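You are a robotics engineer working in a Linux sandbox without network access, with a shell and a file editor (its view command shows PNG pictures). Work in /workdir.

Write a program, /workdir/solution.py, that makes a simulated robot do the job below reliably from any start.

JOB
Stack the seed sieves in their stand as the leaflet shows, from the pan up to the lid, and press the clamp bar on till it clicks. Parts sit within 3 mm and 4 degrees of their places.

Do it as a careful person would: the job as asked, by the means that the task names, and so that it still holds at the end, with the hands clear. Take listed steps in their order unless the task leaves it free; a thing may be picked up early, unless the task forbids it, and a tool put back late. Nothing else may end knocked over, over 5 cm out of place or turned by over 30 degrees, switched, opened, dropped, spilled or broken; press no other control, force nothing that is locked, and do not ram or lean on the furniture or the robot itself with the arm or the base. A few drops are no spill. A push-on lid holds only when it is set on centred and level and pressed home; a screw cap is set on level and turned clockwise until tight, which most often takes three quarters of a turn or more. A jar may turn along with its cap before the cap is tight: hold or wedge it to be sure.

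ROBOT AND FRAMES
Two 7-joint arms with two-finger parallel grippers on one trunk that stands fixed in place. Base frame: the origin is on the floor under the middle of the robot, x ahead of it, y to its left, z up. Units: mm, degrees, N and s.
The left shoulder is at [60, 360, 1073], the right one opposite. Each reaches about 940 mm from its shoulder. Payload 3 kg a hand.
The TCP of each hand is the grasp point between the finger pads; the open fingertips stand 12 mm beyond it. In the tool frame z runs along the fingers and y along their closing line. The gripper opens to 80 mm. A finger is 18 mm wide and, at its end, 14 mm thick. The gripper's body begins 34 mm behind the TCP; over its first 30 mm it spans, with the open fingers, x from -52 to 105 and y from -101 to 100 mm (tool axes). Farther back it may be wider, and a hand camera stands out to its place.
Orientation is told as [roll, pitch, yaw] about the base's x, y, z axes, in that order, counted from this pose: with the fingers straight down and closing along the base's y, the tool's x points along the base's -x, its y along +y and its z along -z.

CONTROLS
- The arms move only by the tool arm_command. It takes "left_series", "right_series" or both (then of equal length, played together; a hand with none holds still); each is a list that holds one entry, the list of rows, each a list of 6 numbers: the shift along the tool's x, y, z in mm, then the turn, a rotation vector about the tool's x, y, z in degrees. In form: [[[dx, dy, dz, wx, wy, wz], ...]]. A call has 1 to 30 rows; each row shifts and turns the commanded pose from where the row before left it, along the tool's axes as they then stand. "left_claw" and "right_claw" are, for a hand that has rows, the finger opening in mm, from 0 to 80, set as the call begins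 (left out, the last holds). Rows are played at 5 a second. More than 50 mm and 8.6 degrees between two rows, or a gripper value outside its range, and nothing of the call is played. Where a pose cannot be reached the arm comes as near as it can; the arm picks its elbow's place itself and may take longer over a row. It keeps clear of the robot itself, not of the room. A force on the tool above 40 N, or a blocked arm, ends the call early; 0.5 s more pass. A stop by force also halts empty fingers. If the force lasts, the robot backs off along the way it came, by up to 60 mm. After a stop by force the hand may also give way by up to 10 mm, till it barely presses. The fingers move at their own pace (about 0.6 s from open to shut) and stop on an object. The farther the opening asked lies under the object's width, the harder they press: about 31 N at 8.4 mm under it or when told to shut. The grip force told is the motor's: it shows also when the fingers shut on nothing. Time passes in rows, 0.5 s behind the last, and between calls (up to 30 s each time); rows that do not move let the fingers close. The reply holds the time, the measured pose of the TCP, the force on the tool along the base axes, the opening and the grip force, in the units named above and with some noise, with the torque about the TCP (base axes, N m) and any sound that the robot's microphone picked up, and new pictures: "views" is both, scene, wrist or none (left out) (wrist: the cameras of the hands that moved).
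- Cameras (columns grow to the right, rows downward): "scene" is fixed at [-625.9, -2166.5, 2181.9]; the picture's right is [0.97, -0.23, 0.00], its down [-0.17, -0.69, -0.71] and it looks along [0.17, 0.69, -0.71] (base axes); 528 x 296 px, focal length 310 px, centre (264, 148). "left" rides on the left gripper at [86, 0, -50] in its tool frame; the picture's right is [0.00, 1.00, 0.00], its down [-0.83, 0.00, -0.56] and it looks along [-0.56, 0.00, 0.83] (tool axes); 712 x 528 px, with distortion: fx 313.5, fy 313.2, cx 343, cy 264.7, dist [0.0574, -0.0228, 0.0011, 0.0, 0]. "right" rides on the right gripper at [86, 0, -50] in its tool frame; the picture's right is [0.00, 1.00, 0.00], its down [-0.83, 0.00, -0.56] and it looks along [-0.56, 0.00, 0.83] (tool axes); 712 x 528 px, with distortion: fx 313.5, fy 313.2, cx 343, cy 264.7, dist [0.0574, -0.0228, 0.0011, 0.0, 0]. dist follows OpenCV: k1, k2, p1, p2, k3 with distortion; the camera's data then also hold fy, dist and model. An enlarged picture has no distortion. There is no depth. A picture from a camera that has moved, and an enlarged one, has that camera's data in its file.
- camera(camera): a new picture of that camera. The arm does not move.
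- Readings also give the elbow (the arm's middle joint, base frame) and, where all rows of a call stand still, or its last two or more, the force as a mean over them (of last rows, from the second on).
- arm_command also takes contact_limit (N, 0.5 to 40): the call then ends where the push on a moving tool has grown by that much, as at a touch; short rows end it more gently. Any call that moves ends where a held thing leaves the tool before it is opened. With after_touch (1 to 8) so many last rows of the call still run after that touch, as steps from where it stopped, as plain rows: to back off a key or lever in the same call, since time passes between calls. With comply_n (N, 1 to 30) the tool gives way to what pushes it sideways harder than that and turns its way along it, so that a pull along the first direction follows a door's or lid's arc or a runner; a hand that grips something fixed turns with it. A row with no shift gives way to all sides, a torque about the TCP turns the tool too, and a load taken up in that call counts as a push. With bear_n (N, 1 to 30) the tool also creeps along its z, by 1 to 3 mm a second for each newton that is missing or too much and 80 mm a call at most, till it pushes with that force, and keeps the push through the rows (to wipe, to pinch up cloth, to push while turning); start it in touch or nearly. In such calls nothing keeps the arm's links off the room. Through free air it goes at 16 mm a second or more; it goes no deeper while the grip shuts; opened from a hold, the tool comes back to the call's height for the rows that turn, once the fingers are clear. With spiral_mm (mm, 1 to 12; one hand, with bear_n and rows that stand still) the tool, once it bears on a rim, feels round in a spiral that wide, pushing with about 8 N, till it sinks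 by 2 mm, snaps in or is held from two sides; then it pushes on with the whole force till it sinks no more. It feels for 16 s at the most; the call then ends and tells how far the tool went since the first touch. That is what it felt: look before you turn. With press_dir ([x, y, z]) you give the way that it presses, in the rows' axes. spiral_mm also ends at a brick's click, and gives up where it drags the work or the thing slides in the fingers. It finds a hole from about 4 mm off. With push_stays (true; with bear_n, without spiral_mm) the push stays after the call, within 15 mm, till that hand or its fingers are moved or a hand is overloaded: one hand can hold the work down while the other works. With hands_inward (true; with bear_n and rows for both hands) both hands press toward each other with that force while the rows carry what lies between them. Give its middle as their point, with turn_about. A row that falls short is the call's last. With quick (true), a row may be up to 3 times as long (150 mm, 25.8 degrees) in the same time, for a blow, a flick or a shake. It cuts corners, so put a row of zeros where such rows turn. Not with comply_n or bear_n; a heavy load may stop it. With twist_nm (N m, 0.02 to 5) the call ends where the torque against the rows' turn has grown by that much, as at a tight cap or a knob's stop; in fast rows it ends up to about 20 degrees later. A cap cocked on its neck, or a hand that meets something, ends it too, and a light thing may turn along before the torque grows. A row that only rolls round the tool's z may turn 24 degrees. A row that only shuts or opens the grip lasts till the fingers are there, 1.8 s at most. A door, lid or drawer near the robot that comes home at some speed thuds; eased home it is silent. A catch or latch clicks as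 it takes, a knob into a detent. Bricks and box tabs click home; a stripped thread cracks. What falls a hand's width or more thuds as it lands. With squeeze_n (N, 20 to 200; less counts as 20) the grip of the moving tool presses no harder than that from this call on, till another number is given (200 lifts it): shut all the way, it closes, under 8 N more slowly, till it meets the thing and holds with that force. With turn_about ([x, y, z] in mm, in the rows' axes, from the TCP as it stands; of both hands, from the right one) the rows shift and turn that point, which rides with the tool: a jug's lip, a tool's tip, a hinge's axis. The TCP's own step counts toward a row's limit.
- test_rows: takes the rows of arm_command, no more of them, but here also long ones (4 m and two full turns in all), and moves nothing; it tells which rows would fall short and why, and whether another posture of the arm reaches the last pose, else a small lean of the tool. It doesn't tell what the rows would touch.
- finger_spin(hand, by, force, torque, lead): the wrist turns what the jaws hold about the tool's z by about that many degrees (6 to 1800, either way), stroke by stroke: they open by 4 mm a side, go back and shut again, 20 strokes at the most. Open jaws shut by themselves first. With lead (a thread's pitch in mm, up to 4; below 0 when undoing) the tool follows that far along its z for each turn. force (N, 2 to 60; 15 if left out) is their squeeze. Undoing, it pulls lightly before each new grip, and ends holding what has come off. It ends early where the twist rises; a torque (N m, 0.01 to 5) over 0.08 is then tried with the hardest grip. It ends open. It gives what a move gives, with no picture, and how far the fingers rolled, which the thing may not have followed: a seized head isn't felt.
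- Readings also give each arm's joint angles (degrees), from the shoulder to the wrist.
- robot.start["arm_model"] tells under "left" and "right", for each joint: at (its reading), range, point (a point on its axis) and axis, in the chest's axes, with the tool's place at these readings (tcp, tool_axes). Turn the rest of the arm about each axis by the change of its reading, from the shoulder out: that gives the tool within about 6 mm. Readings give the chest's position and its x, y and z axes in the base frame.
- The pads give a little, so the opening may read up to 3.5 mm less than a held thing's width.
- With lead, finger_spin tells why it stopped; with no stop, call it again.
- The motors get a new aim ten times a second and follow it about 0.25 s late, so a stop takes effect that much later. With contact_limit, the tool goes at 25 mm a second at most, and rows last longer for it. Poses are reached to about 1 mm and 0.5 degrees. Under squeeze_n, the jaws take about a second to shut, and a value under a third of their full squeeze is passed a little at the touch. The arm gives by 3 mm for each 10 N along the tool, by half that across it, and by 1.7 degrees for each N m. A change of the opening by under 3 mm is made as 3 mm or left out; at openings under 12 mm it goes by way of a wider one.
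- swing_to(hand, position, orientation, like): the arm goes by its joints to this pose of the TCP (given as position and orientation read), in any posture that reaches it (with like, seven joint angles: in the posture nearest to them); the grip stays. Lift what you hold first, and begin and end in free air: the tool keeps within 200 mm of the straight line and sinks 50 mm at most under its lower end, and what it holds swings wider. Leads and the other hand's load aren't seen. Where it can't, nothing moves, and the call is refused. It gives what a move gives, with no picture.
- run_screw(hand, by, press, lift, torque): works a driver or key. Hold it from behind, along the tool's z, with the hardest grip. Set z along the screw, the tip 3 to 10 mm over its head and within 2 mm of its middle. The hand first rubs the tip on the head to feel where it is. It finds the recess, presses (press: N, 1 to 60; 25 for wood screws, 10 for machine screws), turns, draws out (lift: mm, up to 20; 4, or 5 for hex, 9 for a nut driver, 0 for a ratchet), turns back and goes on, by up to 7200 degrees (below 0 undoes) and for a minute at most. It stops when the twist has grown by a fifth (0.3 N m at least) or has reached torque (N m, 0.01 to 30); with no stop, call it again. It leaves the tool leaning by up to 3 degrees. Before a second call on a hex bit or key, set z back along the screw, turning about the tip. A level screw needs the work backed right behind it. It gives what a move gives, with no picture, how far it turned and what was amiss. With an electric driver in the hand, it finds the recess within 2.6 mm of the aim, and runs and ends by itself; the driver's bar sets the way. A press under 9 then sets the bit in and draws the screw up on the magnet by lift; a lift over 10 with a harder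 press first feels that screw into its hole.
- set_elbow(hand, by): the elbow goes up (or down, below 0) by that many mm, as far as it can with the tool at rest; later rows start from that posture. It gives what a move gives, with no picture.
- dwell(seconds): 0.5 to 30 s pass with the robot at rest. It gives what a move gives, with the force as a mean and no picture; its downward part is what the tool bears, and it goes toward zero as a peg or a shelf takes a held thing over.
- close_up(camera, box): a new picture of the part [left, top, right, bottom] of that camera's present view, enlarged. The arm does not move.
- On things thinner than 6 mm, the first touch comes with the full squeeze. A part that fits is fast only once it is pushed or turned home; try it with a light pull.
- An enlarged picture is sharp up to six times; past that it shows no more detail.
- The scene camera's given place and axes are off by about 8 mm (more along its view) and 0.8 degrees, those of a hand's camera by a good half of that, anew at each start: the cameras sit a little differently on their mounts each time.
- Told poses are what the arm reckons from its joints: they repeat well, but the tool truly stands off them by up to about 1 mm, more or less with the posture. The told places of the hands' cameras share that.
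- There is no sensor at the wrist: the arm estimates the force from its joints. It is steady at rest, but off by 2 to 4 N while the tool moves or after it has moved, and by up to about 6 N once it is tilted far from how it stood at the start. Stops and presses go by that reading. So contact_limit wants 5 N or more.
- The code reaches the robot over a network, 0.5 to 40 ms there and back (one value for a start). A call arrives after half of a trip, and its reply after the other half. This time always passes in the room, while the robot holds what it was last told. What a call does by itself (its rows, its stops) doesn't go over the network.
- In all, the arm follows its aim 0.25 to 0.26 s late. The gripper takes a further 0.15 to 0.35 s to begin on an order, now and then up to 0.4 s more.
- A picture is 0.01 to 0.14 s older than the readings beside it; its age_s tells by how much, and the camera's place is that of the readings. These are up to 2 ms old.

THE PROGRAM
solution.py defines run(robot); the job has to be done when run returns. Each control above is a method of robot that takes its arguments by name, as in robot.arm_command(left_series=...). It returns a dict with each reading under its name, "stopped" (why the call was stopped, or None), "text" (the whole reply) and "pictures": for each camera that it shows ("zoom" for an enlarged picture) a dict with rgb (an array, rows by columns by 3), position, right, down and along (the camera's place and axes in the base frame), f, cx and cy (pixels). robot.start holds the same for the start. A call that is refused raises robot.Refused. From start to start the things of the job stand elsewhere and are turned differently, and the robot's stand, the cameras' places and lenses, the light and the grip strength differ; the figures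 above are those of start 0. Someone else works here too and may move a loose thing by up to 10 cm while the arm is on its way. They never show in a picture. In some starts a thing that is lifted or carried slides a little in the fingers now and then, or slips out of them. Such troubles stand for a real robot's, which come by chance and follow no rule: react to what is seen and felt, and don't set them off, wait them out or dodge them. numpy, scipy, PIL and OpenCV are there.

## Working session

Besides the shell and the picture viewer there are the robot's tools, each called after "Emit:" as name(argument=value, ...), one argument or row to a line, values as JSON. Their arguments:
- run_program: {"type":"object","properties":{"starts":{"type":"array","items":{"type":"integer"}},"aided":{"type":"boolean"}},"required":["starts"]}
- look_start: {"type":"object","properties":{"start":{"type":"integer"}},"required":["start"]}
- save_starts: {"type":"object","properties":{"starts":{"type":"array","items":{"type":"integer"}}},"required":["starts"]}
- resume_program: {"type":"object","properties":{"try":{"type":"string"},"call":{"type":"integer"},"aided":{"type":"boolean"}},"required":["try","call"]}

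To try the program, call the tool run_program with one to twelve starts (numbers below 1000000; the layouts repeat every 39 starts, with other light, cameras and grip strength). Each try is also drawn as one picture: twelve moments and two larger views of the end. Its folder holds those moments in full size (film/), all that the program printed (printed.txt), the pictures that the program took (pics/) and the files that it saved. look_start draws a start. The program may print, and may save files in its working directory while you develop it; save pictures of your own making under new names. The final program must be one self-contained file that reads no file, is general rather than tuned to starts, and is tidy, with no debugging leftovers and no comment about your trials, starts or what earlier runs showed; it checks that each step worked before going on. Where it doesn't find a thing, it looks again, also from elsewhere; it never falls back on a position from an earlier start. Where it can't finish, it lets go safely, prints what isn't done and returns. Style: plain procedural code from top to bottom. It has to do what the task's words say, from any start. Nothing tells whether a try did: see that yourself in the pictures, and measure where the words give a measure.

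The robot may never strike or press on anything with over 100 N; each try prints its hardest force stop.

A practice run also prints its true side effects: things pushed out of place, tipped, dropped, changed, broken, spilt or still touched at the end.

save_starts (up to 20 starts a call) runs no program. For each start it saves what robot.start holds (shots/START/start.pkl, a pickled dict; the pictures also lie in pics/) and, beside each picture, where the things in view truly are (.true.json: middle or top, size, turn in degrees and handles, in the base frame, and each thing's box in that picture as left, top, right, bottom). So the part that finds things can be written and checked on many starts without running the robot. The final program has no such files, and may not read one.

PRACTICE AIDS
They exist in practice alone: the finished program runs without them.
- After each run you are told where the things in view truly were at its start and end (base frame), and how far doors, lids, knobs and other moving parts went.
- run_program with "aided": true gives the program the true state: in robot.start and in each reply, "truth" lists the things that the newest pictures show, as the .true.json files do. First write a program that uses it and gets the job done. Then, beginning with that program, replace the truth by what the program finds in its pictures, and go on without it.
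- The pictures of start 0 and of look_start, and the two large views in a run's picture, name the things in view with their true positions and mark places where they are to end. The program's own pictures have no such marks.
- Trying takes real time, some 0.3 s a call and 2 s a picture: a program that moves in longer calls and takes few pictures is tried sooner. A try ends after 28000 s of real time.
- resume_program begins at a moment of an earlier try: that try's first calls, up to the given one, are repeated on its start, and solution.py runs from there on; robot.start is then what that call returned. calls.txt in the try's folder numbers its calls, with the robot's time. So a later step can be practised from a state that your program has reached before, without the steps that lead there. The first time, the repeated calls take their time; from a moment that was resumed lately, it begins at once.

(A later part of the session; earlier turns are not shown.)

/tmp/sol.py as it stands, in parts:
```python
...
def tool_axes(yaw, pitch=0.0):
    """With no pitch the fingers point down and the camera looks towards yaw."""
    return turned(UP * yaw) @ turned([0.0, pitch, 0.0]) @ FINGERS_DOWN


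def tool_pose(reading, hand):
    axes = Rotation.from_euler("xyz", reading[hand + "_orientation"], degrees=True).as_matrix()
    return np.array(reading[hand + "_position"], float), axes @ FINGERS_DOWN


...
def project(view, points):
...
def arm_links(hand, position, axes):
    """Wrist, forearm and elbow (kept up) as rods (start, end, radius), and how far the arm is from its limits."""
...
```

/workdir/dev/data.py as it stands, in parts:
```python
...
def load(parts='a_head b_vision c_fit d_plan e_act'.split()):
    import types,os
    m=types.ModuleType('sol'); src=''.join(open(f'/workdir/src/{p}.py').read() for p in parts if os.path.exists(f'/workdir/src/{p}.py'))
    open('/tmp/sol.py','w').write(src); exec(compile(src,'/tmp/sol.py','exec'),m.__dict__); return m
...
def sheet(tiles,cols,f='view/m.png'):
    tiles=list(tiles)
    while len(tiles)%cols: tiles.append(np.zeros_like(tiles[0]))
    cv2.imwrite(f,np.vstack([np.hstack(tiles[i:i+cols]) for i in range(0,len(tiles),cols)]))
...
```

Emit:
run_program(
  starts=[92,93,94,95,96,97,98,99,100,101,102,103],
  aided=true,
)

```text
start 92: the program ran to its end; ended at 448 s after 220 calls; force stops 0; side effects: none; picture: runs/015_start92/film.png
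truly, at the start (base frame, mm): sieve stand middle [537.0, -11.0, 832.0], turned -177.0 degrees; seed pan middle [509.0, 112.0, 753.0], turned 77.0 degrees; blue sieve middle [718.0, 3.0, 753.0], turned 58.0 degrees; green sieve middle [496.0, -137.0, 753.0], turned -96.0 degrees; yellow sieve middle [827.0, -47.0, 753.0], turned -103.0 degrees; orange sieve middle [398.0, -148.0, 753.0], turned -14.0 degrees; red sieve middle [718.0, 157.0, 753.0], turned 27.0 degrees; sieve lid middle [588.0, -133.0, 753.0], turned 17.0 degrees; clamp bar middle [339.0, -21.0, 746.0], turned -44.0 degrees; leaflet middle [504.0, -336.0, 873.0], turned 179.0 degrees
truly, at the end (base frame, mm): sieve stand middle [537.0, -11.0, 832.0], turned -177.0 degrees; seed pan middle [537.0, -11.0, 767.0], turned 77.0 degrees; blue sieve middle [538.0, -11.0, 788.0], turned -176.0 degrees; green sieve middle [537.0, -12.0, 809.0], turned -176.0 degrees; yellow sieve middle [538.0, -12.0, 830.0], turned -176.0 degrees; orange sieve middle [537.0, -12.0, 851.0], turned -176.0 degrees; red sieve middle [537.0, -12.0, 872.0], turned -178.0 degrees; sieve lid middle [537.0, -11.0, 893.0], turned 17.0 degrees; clamp bar middle [537.0, -11.0, 913.0], turned 3.0 degrees
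The sieves are stacked and the bar has clicked home.

start 93: the program ran to its end; ended at 553 s after 282 calls; force stops 0; side effects: none; picture: runs/015_start93/film.png
truly, at the start (base frame, mm): sieve stand middle [476.0, -11.0, 832.0], turned -175.0 degrees; seed pan middle [303.0, -49.0, 753.0], turned 178.0 degrees; blue sieve middle [752.0, 80.0, 753.0], turned -153.0 degrees; green sieve middle [330.0, 42.0, 753.0], turned -85.0 degrees; yellow sieve middle [734.0, -70.0, 753.0], turned 144.0 degrees; orange sieve middle [633.0, -86.0, 753.0], turned 64.0 degrees; red sieve middle [442.0, 119.0, 753.0], turned 151.0 degrees; sieve lid middle [624.0, 105.0, 753.0], turned -82.0 degrees; clamp bar middle [339.0, -130.0, 746.0], turned 18.0 degrees; leaflet middle [606.0, -325.0, 873.0], turned 170.0 degrees
truly, at the end (base frame, mm): sieve stand middle [476.0, -11.0, 832.0], turned -175.0 degrees; seed pan middle [476.0, -12.0, 767.0], turned -176.0 degrees; blue sieve middle [476.0, -12.0, 788.0], turned -176.0 degrees; green sieve middle [476.0, -12.0, 809.0], turned -176.0 degrees; yellow sieve middle [476.0, -12.0, 830.0], turned -176.0 degrees; orange sieve middle [476.0, -11.0, 851.0], turned -173.0 degrees; red sieve middle [476.0, -11.0, 872.0], turned -174.0 degrees; sieve lid middle [476.0, -10.0, 893.0], turned -84.0 degrees; clamp bar middle [476.0, -11.0, 913.0], turned 5.0 degrees
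orange: it slipped out of the fingers
orange: it slipped out of the fingers
red: it slipped out of the fingers
The sieves are stacked and the bar has clicked home.

start 94: the program ran to its end; ended at 571 s after 275 calls; force stops 0; side effects: none; picture: runs/015_start94/film.png
truly, at the start (base frame, mm): sieve stand middle [524.0, -8.0, 832.0], turned 173.0 degrees; seed pan middle [338.0, 72.0, 753.0], turned -85.0 degrees; blue sieve middle [854.0, 76.0, 753.0], turned 113.0 degrees; green sieve middle [430.0, 141.0, 753.0], turned -34.0 degrees; yellow sieve middle [630.0, 137.0, 753.0], turned -96.0 degrees; orange sieve middle [527.0, -154.0, 753.0], turned -24.0 degrees; red sieve middle [680.0, -30.0, 753.0], turned 19.0 degrees; sieve lid middle [648.0, -143.0, 753.0], turned -103.0 degrees; clamp bar middle [386.0, -122.0, 746.0], turned -174.0 degrees; leaflet middle [509.0, -335.0, 873.0], turned -175.0 degrees
truly, at the end (base frame, mm): sieve stand middle [524.0, -8.0, 832.0], turned 173.0 degrees; seed pan middle [524.0, -7.0, 767.0], turned -85.0 degrees; blue sieve middle [525.0, -7.0, 788.0], turned -6.0 degrees; green sieve middle [525.0, -7.0, 809.0], turned -7.0 degrees; yellow sieve middle [526.0, -7.0, 830.0], turned -9.0 degrees; orange sieve middle [525.0, -7.0, 851.0], turned -7.0 degrees; red sieve middle [524.0, -7.0, 872.0], turned -6.0 degrees; sieve lid middle [524.0, -7.0, 893.0], turned -102.0 degrees; clamp bar middle [524.0, -8.0, 913.0], turned 173.0 degrees
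blue: it is not where it was
red: it slipped out of the fingers
The sieves are stacked and the bar has clicked home.

start 95: the program ran to its end; ended at 748 s after 346 calls; force stops 0; side effects: none; picture: runs/015_start95/film.png
truly, at the start (base frame, mm): sieve stand middle [513.0, -17.0, 832.0], turned -173.0 degrees; seed pan middle [349.0, 41.0, 753.0], turned 78.0 degrees; blue sieve middle [596.0, 121.0, 753.0], turned -141.0 degrees; green sieve middle [313.0, 140.0, 753.0], turned 34.0 degrees; yellow sieve middle [859.0, 16.0, 753.0], turned 25.0 degrees; orange sieve middle [657.0, 22.0, 753.0], turned -16.0 degrees; red sieve middle [725.0, -84.0, 753.0], turned 113.0 degrees; sieve lid middle [464.0, 156.0, 753.0], turned -151.0 degrees; clamp bar middle [303.0, -120.0, 746.0], turned 130.0 degrees; leaflet middle [611.0, -286.0, 873.0], turned 176.0 degrees
truly, at the end (base frame, mm): sieve stand middle [513.0, -17.0, 832.0], turned -173.0 degrees; seed pan middle [513.0, -17.0, 767.0], turned 71.0 degrees; blue sieve middle [514.0, -17.0, 788.0], turned -174.0 degrees; green sieve middle [514.0, -17.0, 809.0], turned -172.0 degrees; yellow sieve middle [514.0, -18.0, 830.0], turned -173.0 degrees; orange sieve middle [513.0, -18.0, 851.0], turned -175.0 degrees; red sieve middle [513.0, -17.0, 872.0], turned -175.0 degrees; sieve lid middle [514.0, -17.0, 893.0], turned -151.0 degrees; clamp bar middle [513.0, -17.0, 913.0], turned -173.0 degrees
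blue: it slipped out of the fingers
yellow: it is not where it was
The sieves are stacked and the bar has clicked home.

start 96: the program ran to its end; ended at 1405 s after 628 calls; force stops 0; side effects: none; picture: runs/015_start96/film.png
truly, at the start (base frame, mm): sieve stand middle [570.0, -18.0, 832.0], turned 180.0 degrees; seed pan middle [558.0, 108.0, 753.0], turned -46.0 degrees; blue sieve middle [811.0, 66.0, 753.0], turned 94.0 degrees; green sieve middle [675.0, 144.0, 753.0], turned -53.0 degrees; yellow sieve middle [716.0, -80.0, 753.0], turned -149.0 degrees; orange sieve middle [580.0, -127.0, 753.0], turned 26.0 degrees; red sieve middle [707.0, 49.0, 753.0], turned 85.0 degrees; sieve lid middle [388.0, 25.0, 753.0], turned -124.0 degrees; clamp bar middle [411.0, -151.0, 746.0], turned -18.0 degrees; leaflet middle [636.0, -307.0, 873.0], turned 179.0 degrees
truly, at the end (base frame, mm): sieve stand middle [575.0, -25.0, 832.0], turned 172.0 degrees; seed pan middle [575.0, -26.0, 767.0], turned -52.0 degrees; blue sieve middle [575.0, -25.0, 788.0], turned -7.0 degrees; green sieve middle [576.0, -25.0, 809.0], turned -10.0 degrees; yellow sieve middle [576.0, -24.0, 830.0], turned -7.0 degrees; orange sieve middle [577.0, -24.0, 851.0], turned -9.0 degrees; red sieve middle [715.0, 83.0, 769.0], turned 168.0 degrees; sieve lid middle [388.0, 25.0, 753.0], turned -124.0 degrees; clamp bar middle [411.0, -151.0, 746.0], turned -18.0 degrees
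blue: it is not where it was
blue: something is in the hand's way
blue: something is in the hand's way
blue: the stand is not where it was
red: it slipped out of the fingers
red: it is not where it was
red: it is not where it was
red: it is not where it was
red: it is not where it was
red: it is not where it was
red: it is not where it was
red: it is not where it was
red: it is not where it was
red: it is not where it was
red: it is not where it was
red: it is not where it was
red: it is not where it was
red: it is not where it was
Not in place: red, lid, bar

start 97: the program ran to its end; ended at 552 s after 279 calls; force stops 0; side effects: none; picture: runs/015_start97/film.png
truly, at the start (base frame, mm): sieve stand middle [527.0, 9.0, 832.0], turned 167.0 degrees; seed pan middle [319.0, -136.0, 753.0], turned 106.0 degrees; blue sieve middle [752.0, 35.0, 753.0], turned -11.0 degrees; green sieve middle [327.0, 87.0, 753.0], turned 64.0 degrees; yellow sieve middle [854.0, 92.0, 753.0], turned -91.0 degrees; orange sieve middle [676.0, -69.0, 753.0], turned -60.0 degrees; red sieve middle [774.0, -88.0, 753.0], turned -117.0 degrees; sieve lid middle [534.0, 157.0, 753.0], turned -37.0 degrees; clamp bar middle [455.0, -113.0, 746.0], turned -164.0 degrees; leaflet middle [654.0, -311.0, 873.0], turned 166.0 degrees
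truly, at the end (base frame, mm): sieve stand middle [527.0, 9.0, 832.0], turned 167.0 degrees; seed pan middle [528.0, 9.0, 767.0], turned 105.0 degrees; blue sieve middle [528.0, 9.0, 788.0], turned -14.0 degrees; green sieve middle [527.0, 9.0, 809.0], turned -13.0 degrees; yellow sieve middle [528.0, 9.0, 830.0], turned -14.0 degrees; orange sieve middle [528.0, 10.0, 851.0], turned -15.0 degrees; red sieve middle [527.0, 10.0, 872.0], turned -13.0 degrees; sieve lid middle [527.0, 10.0, 893.0], turned -36.0 degrees; clamp bar middle [527.0, 9.0, 913.0], turned 167.0 degrees
green: it slipped out of the fingers
red: it slipped out of the fingers
The sieves are stacked and the bar has clicked home.

start 98: the program ran to its end; ended at 530 s after 254 calls; force stops 0; side effects: none; picture: runs/015_start98/film.png
truly, at the start (base frame, mm): sieve stand middle [526.0, -60.0, 832.0], turned 179.0 degrees; seed pan middle [538.0, -193.0, 753.0], turned -72.0 degrees; blue sieve middle [721.0, -103.0, 753.0], turned 105.0 degrees; green sieve middle [556.0, 52.0, 753.0], turned -73.0 degrees; yellow sieve middle [815.0, -6.0, 753.0], turned 68.0 degrees; orange sieve middle [671.0, 87.0, 753.0], turned 110.0 degrees; red sieve middle [710.0, -4.0, 753.0], turned -87.0 degrees; sieve lid middle [359.0, -165.0, 753.0], turned -42.0 degrees; clamp bar middle [401.0, 43.0, 746.0], turned 172.0 degrees; leaflet middle [572.0, -390.0, 873.0], turned 178.0 degrees
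truly, at the end (base frame, mm): sieve stand middle [527.0, -60.0, 832.0], turned 179.0 degrees; seed pan middle [527.0, -60.0, 767.0], turned -69.0 degrees; blue sieve middle [527.0, -60.0, 788.0], turned 179.0 degrees; green sieve middle [527.0, -60.0, 809.0], turned 179.0 degrees; yellow sieve middle [526.0, -60.0, 830.0], turned 177.0 degrees; orange sieve middle [526.0, -61.0, 851.0], turned 179.0 degrees; red sieve middle [526.0, -60.0, 872.0], turned -179.0 degrees; sieve lid middle [526.0, -60.0, 893.0], turned -39.0 degrees; clamp bar middle [527.0, -60.0, 913.0], turned 179.0 degrees
blue: it slipped out of the fingers
The sieves are stacked and the bar has clicked home.

start 99: the program ran to its end; ended at 693 s after 324 calls; force stops 0; side effects: none; picture: runs/015_start99/film.png
truly, at the start (base frame, mm): sieve stand middle [576.0, -19.0, 832.0], turned -133.0 degrees; seed pan middle [382.0, 105.0, 753.0], turned -171.0 degrees; blue sieve middle [758.0, -107.0, 753.0], turned -166.0 degrees; green sieve middle [372.0, -41.0, 753.0], turned 13.0 degrees; yellow sieve middle [819.0, 81.0, 753.0], turned -126.0 degrees; orange sieve middle [646.0, 132.0, 753.0], turned 62.0 degrees; red sieve middle [876.0, -42.0, 753.0], turned -123.0 degrees; sieve lid middle [496.0, 151.0, 753.0], turned 43.0 degrees; clamp bar middle [455.0, -4.0, 746.0], turned -87.0 degrees; leaflet middle [537.0, -338.0, 873.0], turned 170.0 degrees
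truly, at the end (base frame, mm): sieve stand middle [576.0, -19.0, 832.0], turned -133.0 degrees; seed pan middle [576.0, -19.0, 767.0], turned -172.0 degrees; blue sieve middle [576.0, -18.0, 788.0], turned -132.0 degrees; green sieve middle [577.0, -18.0, 809.0], turned -131.0 degrees; yellow sieve middle [577.0, -18.0, 830.0], turned -131.0 degrees; orange sieve middle [577.0, -19.0, 851.0], turned -131.0 degrees; red sieve middle [577.0, -20.0, 872.0], turned -132.0 degrees; sieve lid middle [576.0, -19.0, 893.0], turned 43.0 degrees; clamp bar middle [576.0, -19.0, 913.0], turned -133.0 degrees
yellow: it slipped out of the fingers
red: it slipped out of the fingers
red: it slipped out of the fingers
The sieves are stacked and the bar has clicked home.

start 100: the program ran to its end; ended at 464 s after 229 calls; force stops 0; side effects: none; picture: runs/015_start100/film.png
truly, at the start (base frame, mm): sieve stand middle [556.0, 6.0, 832.0], turned -16.0 degrees; seed pan middle [560.0, 141.0, 753.0], turned -95.0 degrees; blue sieve middle [719.0, -111.0, 753.0], turned 96.0 degrees; green sieve middle [296.0, 57.0, 753.0], turned -2.0 degrees; yellow sieve middle [731.0, -13.0, 753.0], turned -169.0 degrees; orange sieve middle [681.0, 143.0, 753.0], turned -70.0 degrees; red sieve middle [836.0, 62.0, 753.0], turned -70.0 degrees; sieve lid middle [355.0, -50.0, 753.0], turned -164.0 degrees; clamp bar middle [499.0, -142.0, 746.0], turned 3.0 degrees; leaflet middle [545.0, -339.0, 873.0], turned 170.0 degrees
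truly, at the end (base frame, mm): sieve stand middle [556.0, 6.0, 832.0], turned -16.0 degrees; seed pan middle [556.0, 6.0, 767.0], turned -94.0 degrees; blue sieve middle [557.0, 7.0, 788.0], turned -16.0 degrees; green sieve middle [556.0, 6.0, 809.0], turned -16.0 degrees; yellow sieve middle [556.0, 6.0, 830.0], turned -17.0 degrees; orange sieve middle [557.0, 6.0, 851.0], turned -16.0 degrees; red sieve middle [557.0, 7.0, 872.0], turned -16.0 degrees; sieve lid middle [557.0, 7.0, 893.0], turned -164.0 degrees; clamp bar middle [556.0, 6.0, 913.0], turned -16.0 degrees
The sieves are stacked and the bar has clicked home.

start 101: the program ran to its end; ended at 414 s after 204 calls; force stops 0; side effects: none; picture: runs/015_start101/film.png
truly, at the start (base frame, mm): sieve stand middle [433.0, -93.0, 832.0], turned -179.0 degrees; seed pan middle [291.0, 111.0, 753.0], turned 27.0 degrees; blue sieve middle [614.0, -3.0, 753.0], turned -40.0 degrees; green sieve middle [395.0, 60.0, 753.0], turned -52.0 degrees; yellow sieve middle [839.0, -101.0, 753.0], turned 15.0 degrees; orange sieve middle [738.0, 37.0, 753.0], turned -86.0 degrees; red sieve middle [570.0, 100.0, 753.0], turned 84.0 degrees; sieve lid middle [653.0, -111.0, 753.0], turned -159.0 degrees; clamp bar middle [482.0, 120.0, 746.0], turned -88.0 degrees; leaflet middle [667.0, -310.0, 873.0], turned -171.0 degrees
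truly, at the end (base frame, mm): sieve stand middle [433.0, -93.0, 832.0], turned -179.0 degrees; seed pan middle [433.0, -93.0, 767.0], turned 24.0 degrees; blue sieve middle [434.0, -93.0, 788.0], turned 179.0 degrees; green sieve middle [434.0, -93.0, 809.0], turned -178.0 degrees; yellow sieve middle [434.0, -94.0, 830.0], turned -178.0 degrees; orange sieve middle [435.0, -94.0, 851.0], turned -178.0 degrees; red sieve middle [434.0, -94.0, 872.0], turned -178.0 degrees; sieve lid middle [433.0, -94.0, 893.0], turned -158.0 degrees; clamp bar middle [433.0, -93.0, 913.0], turned 0.0 degrees
The sieves are stacked and the bar has clicked home.

start 102: the program ran to its end; ended at 466 s after 229 calls; force stops 0; side effects: none; picture: runs/015_start102/film.png
truly, at the start (base frame, mm): sieve stand middle [525.0, -23.0, 832.0], turned 3.0 degrees; seed pan middle [341.0, 99.0, 753.0], turned -146.0 degrees; blue sieve middle [679.0, 102.0, 753.0], turned 153.0 degrees; green sieve middle [441.0, 109.0, 753.0], turned -130.0 degrees; yellow sieve middle [785.0, 84.0, 753.0], turned -160.0 degrees; orange sieve middle [659.0, -15.0, 753.0], turned 175.0 degrees; red sieve middle [652.0, -134.0, 753.0], turned -59.0 degrees; sieve lid middle [514.0, -138.0, 753.0], turned 26.0 degrees; clamp bar middle [381.0, -142.0, 746.0], turned -8.0 degrees; leaflet middle [554.0, -317.0, 873.0], turned -176.0 degrees
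truly, at the end (base frame, mm): sieve stand middle [525.0, -23.0, 832.0], turned 3.0 degrees; seed pan middle [525.0, -22.0, 767.0], turned -146.0 degrees; blue sieve middle [525.0, -22.0, 788.0], turned -178.0 degrees; green sieve middle [526.0, -23.0, 809.0], turned -176.0 degrees; yellow sieve middle [525.0, -23.0, 830.0], turned -179.0 degrees; orange sieve middle [526.0, -24.0, 851.0], turned -178.0 degrees; red sieve middle [527.0, -23.0, 872.0], turned -176.0 degrees; sieve lid middle [526.0, -23.0, 893.0], turned 26.0 degrees; clamp bar middle [525.0, -23.0, 913.0], turned 3.0 degrees
The sieves are stacked and the bar has clicked home.

start 103: the program ran to its end; ended at 566 s after 267 calls; force stops 1, the hardest at 40 N; side effects: none; picture: runs/015_start103/film.png
truly, at the start (base frame, mm): sieve stand middle [773.0, -94.0, 832.0], turned 173.0 degrees; seed pan middle [668.0, 45.0, 753.0], turned 149.0 degrees; blue sieve middle [465.0, 88.0, 753.0], turned 14.0 degrees; green sieve middle [258.0, 23.0, 753.0], turned -76.0 degrees; yellow sieve middle [771.0, 85.0, 753.0], turned 126.0 degrees; orange sieve middle [557.0, 33.0, 753.0], turned 83.0 degrees; red sieve middle [679.0, 146.0, 753.0], turned -96.0 degrees; sieve lid middle [360.0, 49.0, 753.0], turned 118.0 degrees; clamp bar middle [516.0, -105.0, 746.0], turned -161.0 degrees; leaflet middle [627.0, -281.0, 873.0], turned 177.0 degrees
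truly, at the end (base frame, mm): sieve stand middle [773.0, -93.0, 832.0], turned 173.0 degrees; seed pan middle [773.0, -93.0, 767.0], turned 149.0 degrees; blue sieve middle [773.0, -93.0, 788.0], turned -6.0 degrees; green sieve middle [774.0, -93.0, 809.0], turned -6.0 degrees; yellow sieve middle [774.0, -93.0, 830.0], turned -8.0 degrees; orange sieve middle [773.0, -93.0, 851.0], turned -5.0 degrees; red sieve middle [773.0, -94.0, 872.0], turned -5.0 degrees; sieve lid middle [773.0, -94.0, 893.0], turned 119.0 degrees; clamp bar middle [773.0, -93.0, 913.0], turned 173.0 degrees
green: it is not where it was
The sieves are stacked and the bar has clicked home.
```

```bash
cd /workdir; cat /tmp/plan_all.txt | cut -c1-220; grep -v "^ *[0-9.]* *fit\|label\|  held" runs/015_start96/log.txt | awk '$1>60 && $1<260' | grep -v "^ *[0-9.]*     [a-z]* {" | cut -c1-200 | sed 's/stopped in row/STOP/; s/: the force on the tool changed by as much as was asked; the//; s/elbow.*//' | head -90
```

```text
0 pan r14/10|blu r14/9|gre r11/9|yel l14 r14/9|ora r14/9|red r14/9|lid r14/7|bar r11/13 2
1 pan r14/10|blu r10/9|gre r14/9|yel l14p25 l14/9|ora r14/9|red l14/9|lid l14/7|bar l14o60 l14/13 2
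2 pan r14/10|blu r12/9|gre r14/9|yel l14/9|ora l14/9|red l14p15 l14/9|lid l14/7|bar l12p45o60 l14/13 2
3 pan r14/10|blu l14/9|gre l9/4|yel l14p20 l14/9|ora l14/9|red l14/9|lid l14/7|bar l14p15o60 l14/13 2
4 pan r14/10|blu r10/9|gre r14/9|yel l14p15 l14/9|ora r14p5 r14/9|red l8/9|lid l14/7|bar l14/13 2
5 pan r14/10|blu l14/9|gre l14/9|yel r14p25 r14/9|ora r9/9|red l14/9|lid l14/7|bar shove(r11 p0 y-180 to106 d20) r14o60 r13/13 3
6 pan l14/10|blu l14/9|gre l14/9|yel r14p10 r14/9|ora r14/9|red r14/9|lid l14/7|bar l14/13 1
7 pan r14/10|blu r14/9|gre r14/9|yel r14p15 r14/9|ora r14/9|red l14/9|lid r14/7|bar l14p15o40 l14/13 2
8 pan r14/10|blu r14/9|gre r14/9|yel r14p20 r14/9|ora l13/8|red r14p10 r14/9|lid l14/7|bar r12o40 r14/13 3
9 pan r14/10|blu r14/9|gre l14/9|yel r14p5 r14/9|ora l14/9|red r14/9|lid r14/7|bar l9p35o60 l14/13 2
10 pan r14/10|blu r11p25 r14/9|gre r14/9|yel r14/9|ora l14p30 l14/9|red l14/9|lid l14/7|bar l14/13 2
11 pan r14/10|blu l14/9|gre l14/9|yel r10p25 l14/9|ora r14/9|red r14/9|lid r14/7|bar NONE 15
12 pan r14/10|blu l14p15 l14/9|gre l14/9|yel r14/9|ora r14/9|red r10/9|lid l14/7|bar l14o20 l14/13 2
13 pan l14 r14/10|blu l14p5 r14/9|gre r14/9|yel r14/9|ora r14/9|red r13p35 r14/9|lid r14/7|bar r14/13 3
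14 pan r14/10|blu l14/9|gre r14/9|yel r14p15 r14/9|ora r14/9|red l14/9|lid r14/7|bar r14/13 1
15 pan r14/10|blu l14/9|gre l14/9|yel r14/9|ora r14/9|red l14/9|lid l14/7|bar r14/13 1
16 pan r14/10|blu l14p20 l14/9|gre l14/9|yel l14/9|ora l14 l14/9|red l14p5 l14/9|lid l13/7|bar l14/13 5
17 pan r14/10|blu r14/9|green?|yel l13p25 l14/14|ora l9/8|red r14/9|lid r14/7|bar l14/13 2
18 pan r14/10|blu l14p5 l14/9|gre l14/9|yel r14p5 r14/9|ora r8/4|red l14/9|lid l14/7|bar l12/13 3
19 pan l14/10|blu l14/9|gre l14/9|yel l14p15 l14/9|ora r9/9|red r14/9|lid r14/7|bar r11o60 r14/13 2
20 pan r14/10|blu r14p5 r14/9|gre r12/9|yel r14p15 r14/9|ora r14/9|red r11/9|lid r14/7|bar r14/13 3
21 pan r14/10|blu r14/9|gre r14/9|yel l14p5 r14/9|ora r14/9|red r6p30 r14/9|lid r14/7|bar r14o40 r14/13 3
22 pan r14/10|blu r14/9|green?|yel l14/14|ora l14/9|red l14p15 l14/9|lid l14/7|bar r12o40 r14/13 2
23 pan r14/10|blu r14/9|gre r14/9|yel r14p15 r14/9|ora r14/9|red r14/9|lid r14/7|bar r14/13 1
24 pan r14/10|blu r14/9|gre r14/9|yel l14/9|ora l11/9|red r14 r14/9|lid r14/7|bar r14o60 r14/13 2
25 pan r14/10|blu r14/9|gre r14/9|yel l14 r14/9|ora r14/9|red l14 r14/9|lid r14/7|bar r13o60 r14/13 3
26 pan r14/10|blu r14/9|gre r14/9|yel r14/9|ora r14/9|red l14p5 l14/9|lid r14/7|bar r14/13 2
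27 pan r14/10|blu l14/9|gre l14/9|yel r8/8|ora r12/9|red l14p5 l12/9|lid l14/7|bar l14/13 2
28 pan r14/10|blu l14p5 l14/9|gre l12/9|yel r14/9|ora l14/9|red l14/9|lid?|bar shove(l17 p12 y-75 to5 d100) shove(l8 p12 y-120 to5 d80) shove(r8 p0 y-165 to95 d10) r8/14 45
29 pan r14/10|blu r12/9|gre r14/9|yel r10/9|ora l14/9|red r14p5 r14/9|lid l14/7|bar l14/13 2
30 pan r14/10|blu r14/9|gre r14/9|yel l14p20 l14/9|ora r14p10 r14/9|red r14p10 r14/9|lid r14/7|bar r14/13 7
31 pan r14/10|blu r14/9|green?|yel r14p25 r14/14|ora r11/9|red l8/9|lid l14/7|bar l14/13 4
32 pan l14p5 l14/10|blu l14/9|gre l14/9|yel r14 r14/9|ora r10/9|red l14/9|lid l14/7|bar l14o40 l14/13 18
33 pan r14/10|blu l14p25 l14/9|gre l14/9|yel l14/9|ora l14/9|red l14/9|lid l14/7|bar r14/13 6
34 pan r14/10|blu r11/9|gre r14/9|yel NONE|ora r14/9|red r10/9|lid r14/7|bar r14o60 r14/13 16
35 pan?|blu l14/11|gre l14/9|yel l14p10 l14/9|ora l14/9|red l14/9|lid l14/7|bar l14/13 10
36 pan r14/10|blu l14p5 l14/9|gre l14/9|yel l14/9|ora l14/9|red l14/9|lid l14/7|bar r14o60 r14/13 14
37 pan r14/10|blu r14/9|gre l14/9|yel r14/9|ora r10/9|red l14p25 l14/9|lid l14/7|bar l14/13 12
38 pan r14/10|blu r14/5|gre r14/9|yel l14 r14/9|ora NONE|red r14/9|lid r8p35 r14/7|bar r14/13 19
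  61.4       #23 r 1 {contact_limit=9.00} -> [557.4 108.8 763.7] [0.4 0.0 30.0] F [-0.4 1.8 1.8] w 71.90   
  63.0       #24 picture right
  63.0 inspect pan {centre=[557.5 108.8 740.0] yaw=None} [-2.8 -3.8 -5.9 -0.3 0.0 0.4]
  63.0       #25 r 1 {right_claw=0.00} -> [557.9 108.7 763.8] [0.4 0.0 30.0] F [-0.5 2.1 0.8] w 57.40   
  64.8       #26 r 12  -> [557.8 108.4 1039.8] [0.0 0.0 30.0] F [-0.8 1.6 -1.1] w 57.40   
  67.7       #27 swing r -> [569.0 -19.0 1040.0] [-0.2 -0.1 32.5] J (35 13 -2 107 0 60 1) w 57.40   
  69.0       #28 r 4  -> [569.6 -18.7 985.1] [0.1 0.2 33.0] F [-0.1 1.0 1.3] w 57.40   
  70.3       #29 picture right
  70.3       #30 r 5 {contact_limit=9.00} -> [569.7 -19.5 794.2] [0.1 0.3 33.0] F [1.1 0.9 0.6] w 57.40   
  78.7       #31 picture right
  78.7    aim [569.5 -17.5 754.0] err[-0.5 0.5 14.0] true yaw 180.0 tilt 0 consensus err[-0.8 -1.1 0.0] true yaw 180.0 tilt 0
  78.7       #32 r 1 {contact_limit=9.00} -> [570.0 -18.8 787.4] [0.1 0.3 33.1] F [-0.6 0.7 1.1] w 57.40   
  79.7       #33 r 10 {contact_limit=6.00} -> [570.1 -18.4 777.6] [0.0 0.2 33.0] F [-0.5 1.3 1.1] w 57.40 STOP 10 (right hand)  el
  82.4 touch_down left 0.50
  82.4       #34 r 1 {right_claw=72.00} -> [570.0 -18.4 777.5] [0.0 0.2 33.0] F [-0.7 1.3 0.7] w 72.20   
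  83.3       #35 r 3  -> [569.5 -19.4 843.3] [0.0 0.1 33.0] F [-1.8 -0.5 1.9] w 72.20   
  84.5       #36 picture right
  84.5 SEATED pan {centre=[570.6 -16.9 752.9] yaw=None}
  84.5 PLAN blue {merit=15.41 hand=left yaw=156.00 pitch=5.00 point=[809.0 65.4 764.5] put=256.00 spot=[420.0 -60.0 740.0]} 1.07
  84.5       #37 r 8  -> [569.4 -18.6 1039.7] [0.0 0.1 33.0] F [-0.6 -0.1 -0.4] w 72.20   
  87.8       #38 swing r -> [539.7 -350.6 1299.6] [-0.1 -0.2 90.1] J (6 -12 -4 98 -1 94 -88) w 72.20   
  90.6       #39 swing l -> [765.5 83.2 1039.5] [0.1 5.1 156.0] J (18 38 4 69 -2 68 -182) w 80.00   
  93.5       #40 l 5  -> [808.9 64.4 986.6] [-0.3 5.0 156.0] F [0.7 -0.9 0.9] w 80.00   
  95.8       #41 l 1 {left_claw=72.00} -> [809.2 64.6 985.4] [-0.3 5.0 156.0] F [1.0 -0.1 -0.2] w 71.90   
  97.7       #42 l 4 {contact_limit=9.00} -> [808.3 65.1 830.1] [0.2 5.1 156.0] F [-0.1 -0.3 0.6] w 71.90   
 104.4       #43 picture left
 104.4 PLAN blue {merit=15.66 hand=left yaw=156.00 pitch=5.00 point=[809.0 65.8 764.5] put=196.00 spot=[360.0 -210.0 740.0]} 1.08
 104.4       #44 l 1 {contact_limit=9.00} -> [809.0 66.1 789.7] [0.2 5.2 156.0] F [1.0 1.3 0.2] w 71.90   
 107.8       #45 l 1 {contact_limit=9.00} -> [808.6 65.9 764.4] [0.0 4.8 156.0] F [2.7 0.0 0.7] w 71.90   
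 109.3       #46 picture left
 109.3 !! inspect it is not where it was
 109.3 !! next_move it is not where it was
 109.3       #47 l 12  -> [808.8 65.1 1040.1] [-0.1 4.7 156.0] F [0.4 0.6 0.3] w 71.90   
 112.4       #48 swing l -> [419.9 101.1 1130.3] [0.0 21.9 -9.7] J (50 -8 -17 116 6 92 23) w 71.90   
 117.9       #49 l 1 {left_claw=80.00} -> [420.3 100.0 1129.9] [0.0 21.9 -9.8] F [-0.3 0.7 0.3] w 80.00   
 119.1       #50 picture left
 119.1       #51 swing l -> [600.1 169.9 1100.0] [0.0 12.0 -100.2] J (30 5 -7 108 -12 70 -73) w 80.00   
 122.1       #52 picture left
 122.1       #53 swing l -> [740.3 79.9 1090.0] [0.0 21.9 170.1] J (14 22 10 92 -13 45 -159) w 80.00   
 125.0       #54 picture left
 125.0       #55 swing l -> [539.2 349.8 1300.2] [0.0 0.0 -89.7] J (4 -12 -2 98 0 94 -88) w 80.00   
 127.5       #56 swing r -> [419.6 -100.0 1130.3] [-0.1 22.1 10.0] J (47 -7 -14 116 7 92 22) w 72.20   
 130.8       #57 r 1 {right_claw=80.00} -> [420.1 -99.8 1129.9] [-0.1 22.2 10.0] F [0.5 1.3 -0.1] w 80.00   
 131.7       #58 picture right
 131.7       #59 swing r -> [600.2 -170.2 1099.6] [0.2 12.0 100.1] J (30 5 -7 108 -12 70 -73) w 80.00   
 134.8       #60 picture right
 134.8       #61 swing r -> [740.1 -80.1 1090.5] [-0.2 21.9 -170.0] J (13 22 12 92 -13 45 -159) w 80.00   
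 137.6       #62 picture right
 137.6 survey 11.55 {left=[-0.9 0.2 3.5 0.0 -0.0 -0.8] right=[-2.7 -4.0 -6.2 -0.4 0.0 0.4]}
 137.6 PLAN blue {merit=15.47 hand=left yaw=150.00 pitch=30.00 point=[850.5 -5.9 767.0] put=190.00 spot=[420.0 -60.0 740.0]} 0.52
 137.6       #63 swing r -> [540.0 -350.3 1300.2] [0.1 0.1 89.7] J (3 -12 -1 98 0 94 -88) w 80.00   
 151.6       #64 swing l -> [825.4 5.0 1039.4] [0.1 30.0 150.0] J (10 46 21 68 -17 39 -178) w 80.00   
 154.4       #65 l 5  -> [849.6 -5.0 985.4] [0.2 30.0 150.1] F [-2.3 1.5 -0.7] w 80.00   
 156.0       #66 l 1 {left_claw=72.00} -> [849.6 -5.1 985.4] [0.2 30.0 150.1] F [-1.9 1.6 -0.8] w 71.90   
 156.9       #67 l 4 {contact_limit=9.00} -> [850.8 -6.1 833.5] [-0.3 29.8 149.8] F [-0.9 -0.8 1.0] w 71.90   
 163.5       #68 picture left
 163.5 PLAN blue {merit=16.59 hand=left yaw=162.00 pitch=30.00 point=[848.8 -7.6 767.0] put=202.00 spot=[420.0 -60.0 740.0]} 0.56
 163.5       #69 l 9  -> [850.1 -4.7 1039.9] [0.3 29.9 150.1] F [-0.2 -0.2 -0.9] w 71.90   
 166.6       #70 swing l -> [824.2 4.6 1039.7] [0.1 30.1 162.0] J (14 45 16 68 -22 40 -161) w 71.90   
 167.7       #71 l 5  -> [847.7 -7.9 985.2] [0.1 30.0 161.9] F [-0.1 0.3 -1.0] w 71.90   
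 169.3       #72 l 5 {contact_limit=9.00} -> [854.5 -6.6 839.7] [0.2 31.0 162.6] F [-0.2 -0.3 0.1] w 71.90 STOP 5 (left hand): the arm was blocked (forearm on something outside); the comm  e
 176.5       #73 l 2 {contact_limit=12.00} -> [862.7 -1.3 851.8] [0.4 31.7 162.7] F [0.7 0.5 -0.2] w 71.90 STOP 1 (left hand): the arm was blocked (forearm on something outside); the comm  e
 178.7 !! next_move something is in the hand's way
 178.7       #74 l 8  -> [862.5 -0.9 1039.9] [-0.2 31.8 162.4] F [-1.1 0.9 -1.4] w 71.90   
 180.8       #75 swing l -> [420.1 99.8 1130.1] [-0.2 21.9 -10.3] J (48 -8 -15 116 7 92 22) w 71.90   
 185.9       #76 l 1 {left_claw=80.00} -> [420.1 99.8 1130.1] [-0.2 21.9 -10.3] F [1.3 0.6 -1.8] w 80.00   
 186.8       #77 picture left
 186.8       #78 swing l -> [600.0 170.4 1100.0] [-0.1 12.0 -100.1] J (29 5 -6 108 -12 70 -73) w 80.00   
 189.9       #79 picture left
 189.9       #80 swing l -> [740.7 80.2 1090.1] [-0.2 21.8 170.0] J (12 23 13 92 -14 45 -159) w 80.00   
 192.7       #81 picture left
 192.7       #82 swing l -> [540.0 350.8 1299.6] [0.0 0.0 -89.9] J (2 -12 0 98 0 94 -89) w 80.00   
 195.3       #83 swing r -> [420.1 -99.8 1130.3] [0.1 22.0 9.9] J (47 -8 -14 116 7 92 22) w 80.00   
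 198.8       #84 picture right
 198.8       #85 swing r -> [600.3 -170.4 1100.1] [0.0 11.9 100.2] J (28 5 -5 108 -12 70 -73) w 80.00   
 201.9       #86 picture right
 201.9       #87 swing r -> [740.2 -79.7 1089.9] [0.1 22.1 -170.1] J (14 22 10 92 -13 45 -159) w 80.00   
 204.8       #88 picture right
 204.8 survey 11.64 {left=[-1.0 -0.1 3.8 0.0 -0.0 -0.8] right=[-2.7 -4.1 -6.3 -0.4 0.0 0.4]}
 204.8 PLAN blue {merit=15.42 hand=left yaw=150.00 pitch=30.00 point=[850.4 -5.7 767.0] put=190.00 spot=[390.0 -60.0 740.0]} 0.48
 204.8       #89 swing r -> [539.5 -349.9 1300.1] [-0.1 0.0 90.0] J (4 -12 -2 98 0 94 -88) w 80.00   
 218.8       #90 swing l -> [824.9 5.1 1040.3] [0.1 29.8 150.3] J (12 45 19 68 -16 39 -178) w 80.00   
 221.6       #91 l 5  -> [850.2 -4.9 985.8] [-0.1 30.1 149.9] F [0.6 0.5 -1.3] w 80.00   
 223.2       #92 l 1 {left_claw=72.00} -> [850.7 -4.7 984.6] [-0.1 30.1 149.9] F [0.1 0.7 -1.0] w 71.90   
 224.3       #93 l 4 {contact_limit=9.00} -> [850.5 -6.3 833.5] [-0.1 30.1 149.9] F [-0.9 0.7 -0.3] w 71.90   
 230.9       #94 picture left
 230.9 PLAN blue {merit=16.53 hand=left yaw=162.00 pitch=30.00 point=[848.8 -7.2 767.0] put=202.00 spot=[420.0 -60.0 740.0]} 0.88
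 230.9       #95 l 9  -> [850.0 -5.8 1040.6] [-0.1 30.1 149.9] F [0.3 0.9 -1.5] w 71.90   
 234.3       #96 swing l -> [824.6 4.7 1040.1] [0.2 30.3 161.9] J (15 44 15 69 -21 39 -162) w 71.90   
 235.4       #97 l 5  -> [847.6 -6.8 985.7] [-0.1 29.9 162.0] F [-0.6 1.4 -1.9] w 71.90   
```

```bash
cd /workdir && grep "#6[4-9] \|#7[0-3] \|#9[5-9] \|#10[01] " runs/015_start96/log.txt | cut -c1-260; grep -n "blocked\|!!" runs/015_start96/log.txt | cut -c1-200 | head -12; grep -A3 -B3 "40 N\|too high\|above" runs/015_start103/log.txt | cut -c1-260 | head -30; python3 - <<'EOF'
import sys; sys.path.insert(0,'dev')
from data import *
S=load(); np.set_printoptions(precision=0,suppress=True,linewidth=200)
for p,y,pi in [((854.5,-6.6,839.7),162,30),((850.8,-6.1,833.5),150,30),((848.8,-7.6,767),162,30)]:
    rods,sp=S.arm_links('left',np.array(p),S.tool_axes(y,pi)); print(sp)
    for r in rods: print('  ',*r)
EOF
```

```text
 151.6       #64 swing l -> [825.4 5.0 1039.4] [0.1 30.0 150.0] J (10 46 21 68 -17 39 -178) w 80.00   elbow (329 280 1239)
 154.4       #65 l 5  -> [849.6 -5.0 985.4] [0.2 30.0 150.1] F [-2.3 1.5 -0.7] w 80.00   elbow (351 264 1186)
 156.0       #66 l 1 {left_claw=72.00} -> [849.6 -5.1 985.4] [0.2 30.0 150.1] F [-1.9 1.6 -0.8] w 71.90   elbow (351 264 1186)
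 156.9       #67 l 4 {contact_limit=9.00} -> [850.8 -6.1 833.5] [-0.3 29.8 149.8] F [-0.9 -0.8 1.0] w 71.90   elbow (367 253 1102)
 163.5       #68 picture left
 163.5       #69 l 9  -> [850.1 -4.7 1039.9] [0.3 29.9 150.1] F [-0.2 -0.2 -0.9] w 71.90   elbow (347 265 1197)
 166.6       #70 swing l -> [824.2 4.6 1039.7] [0.1 30.1 162.0] J (14 45 16 68 -22 40 -161) w 71.90   elbow (324 269 1242)
 167.7       #71 l 5  -> [847.7 -7.9 985.2] [0.1 30.0 161.9] F [-0.1 0.3 -1.0] w 71.90   elbow (346 253 1188)
 169.3       #72 l 5 {contact_limit=9.00} -> [854.5 -6.6 839.7] [0.2 31.0 162.6] F [-0.2 -0.3 0.1] w 71.90 stopped in row 5 (left hand): the arm was blocked (forearm on something outside); the comm  elbow (363 242 1103)
 176.5       #73 l 2 {contact_limit=12.00} -> [862.7 -1.3 851.8] [0.4 31.7 162.7] F [0.7 0.5 -0.2] w 71.90 stopped in row 1 (left hand): the arm was blocked (forearm on something outside); the comm  elbow (364 245 1103)
 230.9       #95 l 9  -> [850.0 -5.8 1040.6] [-0.1 30.1 149.9] F [0.3 0.9 -1.5] w 71.90   elbow (346 263 1199)
 234.3       #96 swing l -> [824.6 4.7 1040.1] [0.2 30.3 161.9] J (15 44 15 69 -21 39 -162) w 71.90   elbow (323 267 1243)
 235.4       #97 l 5  -> [847.6 -6.8 985.7] [-0.1 29.9 162.0] F [-0.6 1.4 -1.9] w 71.90   elbow (345 251 1189)
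 237.0       #98 l 5 {contact_limit=9.00} -> [853.7 -6.6 839.4] [0.2 30.8 162.5] F [-0.8 -0.1 0.7] w 71.90 stopped in row 5 (left hand): the arm was blocked (forearm on something outside); the comm  elbow (363 241 1104)
 244.1       #99 l 2 {contact_limit=12.00} -> [857.7 -7.9 843.5] [0.7 32.1 163.0] F [0.6 -0.2 -0.3] w 71.90 stopped in row 1 (left hand): the arm was blocked (forearm on something outside); the comm  elbow (363 241 1103)
 245.4       #100 l 8  -> [858.3 -8.2 1038.1] [0.1 31.7 162.6] F [-0.5 0.4 -1.3] w 71.90   elbow (344 249 1189)
 247.6       #101 swing l -> [419.9 99.7 1130.4] [0.0 21.9 -10.0] J (47 -8 -14 116 7 92 22) w 71.90   elbow (101 346 1397)
97: 109.3 !! inspect it is not where it was
98: 109.3 !! next_move it is not where it was
145: 169.3       #72 l 5 {contact_limit=9.00} -> [854.5 -6.6 839.7] [0.2 31.0 162.6] F [-0.2 -0.3 0.1] w 71.90 stopped in row 5 (left hand): the arm was blocked (forearm on something outside); the com
146: 176.5       #73 l 2 {contact_limit=12.00} -> [862.7 -1.3 851.8] [0.4 31.7 162.7] F [0.7 0.5 -0.2] w 71.90 stopped in row 1 (left hand): the arm was blocked (forearm on something outside); the com
147: 178.7 !! next_move something is in the hand's way
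193: 237.0       #98 l 5 {contact_limit=9.00} -> [853.7 -6.6 839.4] [0.2 30.8 162.5] F [-0.8 -0.1 0.7] w 71.90 stopped in row 5 (left hand): the arm was blocked (forearm on something outside); the com
194: 244.1       #99 l 2 {contact_limit=12.00} -> [857.7 -7.9 843.5] [0.7 32.1 163.0] F [0.6 -0.2 -0.3] w 71.90 stopped in row 1 (left hand): the arm was blocked (forearm on something outside); the co
195: 245.4 !! next_move something is in the hand's way
238: 299.0       #121 l 1 {contact_limit=9.00} -> [855.7 -3.3 818.0] [0.0 30.8 150.2] F [-0.9 -0.3 -0.7] w 71.90 stopped in row 1 (left hand): the arm was blocked (forearm on something outside); the c
289: 352.1 !! next_move the stand is not where it was
596: 639.0 !! rise it slipped out of the fingers
597: 639.0 !! next_move it slipped out of the fingers
 548.5       #261 r 1 {contact_limit=9.00} -> [774.3 -92.5 942.5] [-0.1 -0.1 173.5] F [-0.6 -1.1 -1.4] w 21.40   elbow (332 -260 1225)
 549.2       #262 r 15 {contact_limit=6.00} -> [774.1 -92.9 922.0] [0.1 -0.3 173.1] F [-2.1 -1.3 1.9] w 21.40   elbow (335 -259 1218)
 552.7 touch_down left -2.90
 552.7       #263 r 28 {contact_limit=32.00} -> [774.2 -93.2 919.4] [0.0 0.3 173.2] F [-5.1 -5.6 2.5] w 21.40 stopped in row 26 (right hand): the force on the tool passed its limit at 40 N (the readin snap elbow (334 -260 1219)
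 558.4       #264 r 1 {right_claw=45.00} -> [774.1 -93.2 919.3] [0.0 0.3 173.2] F [-0.3 -3.4 0.4] w 44.60   elbow (334 -260 1219)
 560.4       #265 r 3  -> [774.9 -93.3 984.9] [0.0 0.3 173.2] F [-1.3 -2.8 -0.6] w 44.60   elbow (327 -264 1235)
 561.5       #266 r 3  -> [775.6 -93.7 1040.4] [0.0 0.3 173.2] F [-1.5 -2.2 -1.4] w 44.60   elbow (325 -265 1239)
9.178418486270065
   [ 756.   25. 1019.] [691.  66. 976.] 51
   [686.  58. 975.] [729. 136. 985.] 50
   [691.  66. 976.] [ 393.  205. 1175.] 54
   [729. 136. 985.] [ 530.  163. 1092.] 48
   [ 334.  178. 1104.] [ 376.  268. 1104.] 56
7.503364648146576
   [ 761.   46. 1013.] [689.  70. 969.] 51
   [685.  61. 970.] [718. 145. 963.] 50
   [689.  70. 969.] [ 395.  206. 1177.] 54
   [718. 145. 963.] [ 528.  166. 1087.] 48
   [ 334.  179. 1108.] [ 376.  270. 1108.] 56
7.094751044001111
   [750.  24. 946.] [686.  66. 903.] 51
   [681.  58. 902.] [725. 136. 913.] 50
   [686.  66. 903.] [ 395.  203. 1114.] 54
   [725. 136. 913.] [ 529.  162. 1027.] 48
   [ 333.  177. 1046.] [ 376.  267. 1046.] 56
```

```bash
cd /workdir && ls runs/015_start96/film | head -20; ls shots | head -50 | tr '\n' ' '; python3 - <<'EOF'
import sys; sys.path.insert(0,'dev')
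from data import *
S=load(); tiles=[]
import os
for s in sorted(os.listdir('shots'))[:12]:
    st=pickle.load(open(f'shots/{s}/start.pkl','rb')); pic=dict(st['pictures']['scene']); pic.setdefault('dist',[0]*5); pic.setdefault('fy',pic['f'])
    if pic['dist'] is None: pic['dist']=[0]*5
    view=dict(picture=pic,mount=np.zeros(6)); k=5
    im=cv2.resize(np.ascontiguousarray(pic['rgb'][...,::-1]),None,fx=k,fy=k,interpolation=cv2.INTER_CUBIC); P=[]
    for h in S.SIDE:
        p,A=S.tool_pose(st,h); rods,_=S.arm_links(h,p,A)
        for j,(a,b,r) in enumerate(rods):
            q=(S.project(view,np.array([a,b]))+.5)*k; P+=list(q); cv2.line(im,tuple(q[0].astype(int)),tuple(q[1].astype(int)),(0,0,255) if j in(1,3) else (255,0,0),2)
    c=np.mean(P,0); tiles.append(cv2.getRectSubPix(im,(720,540),tuple(c)))
sheet(tiles[:6],3)
EOF
```

```text
00_0s.png
01_59s.png
02_96s.png
03_152s.png
04_231s.png
05_340s.png
06_433s.png
07_601s.png
08_833s.png
09_1029s.png
10_1206s.png
11_1405s.png
0 1 10 11 12 13 14 15 16 17 18 19 2 20 21 22 23 24 25 26 27 28 29 3 30 31 32 33 34 35 36 37 38 39 4 5 6 7 8 9 
```

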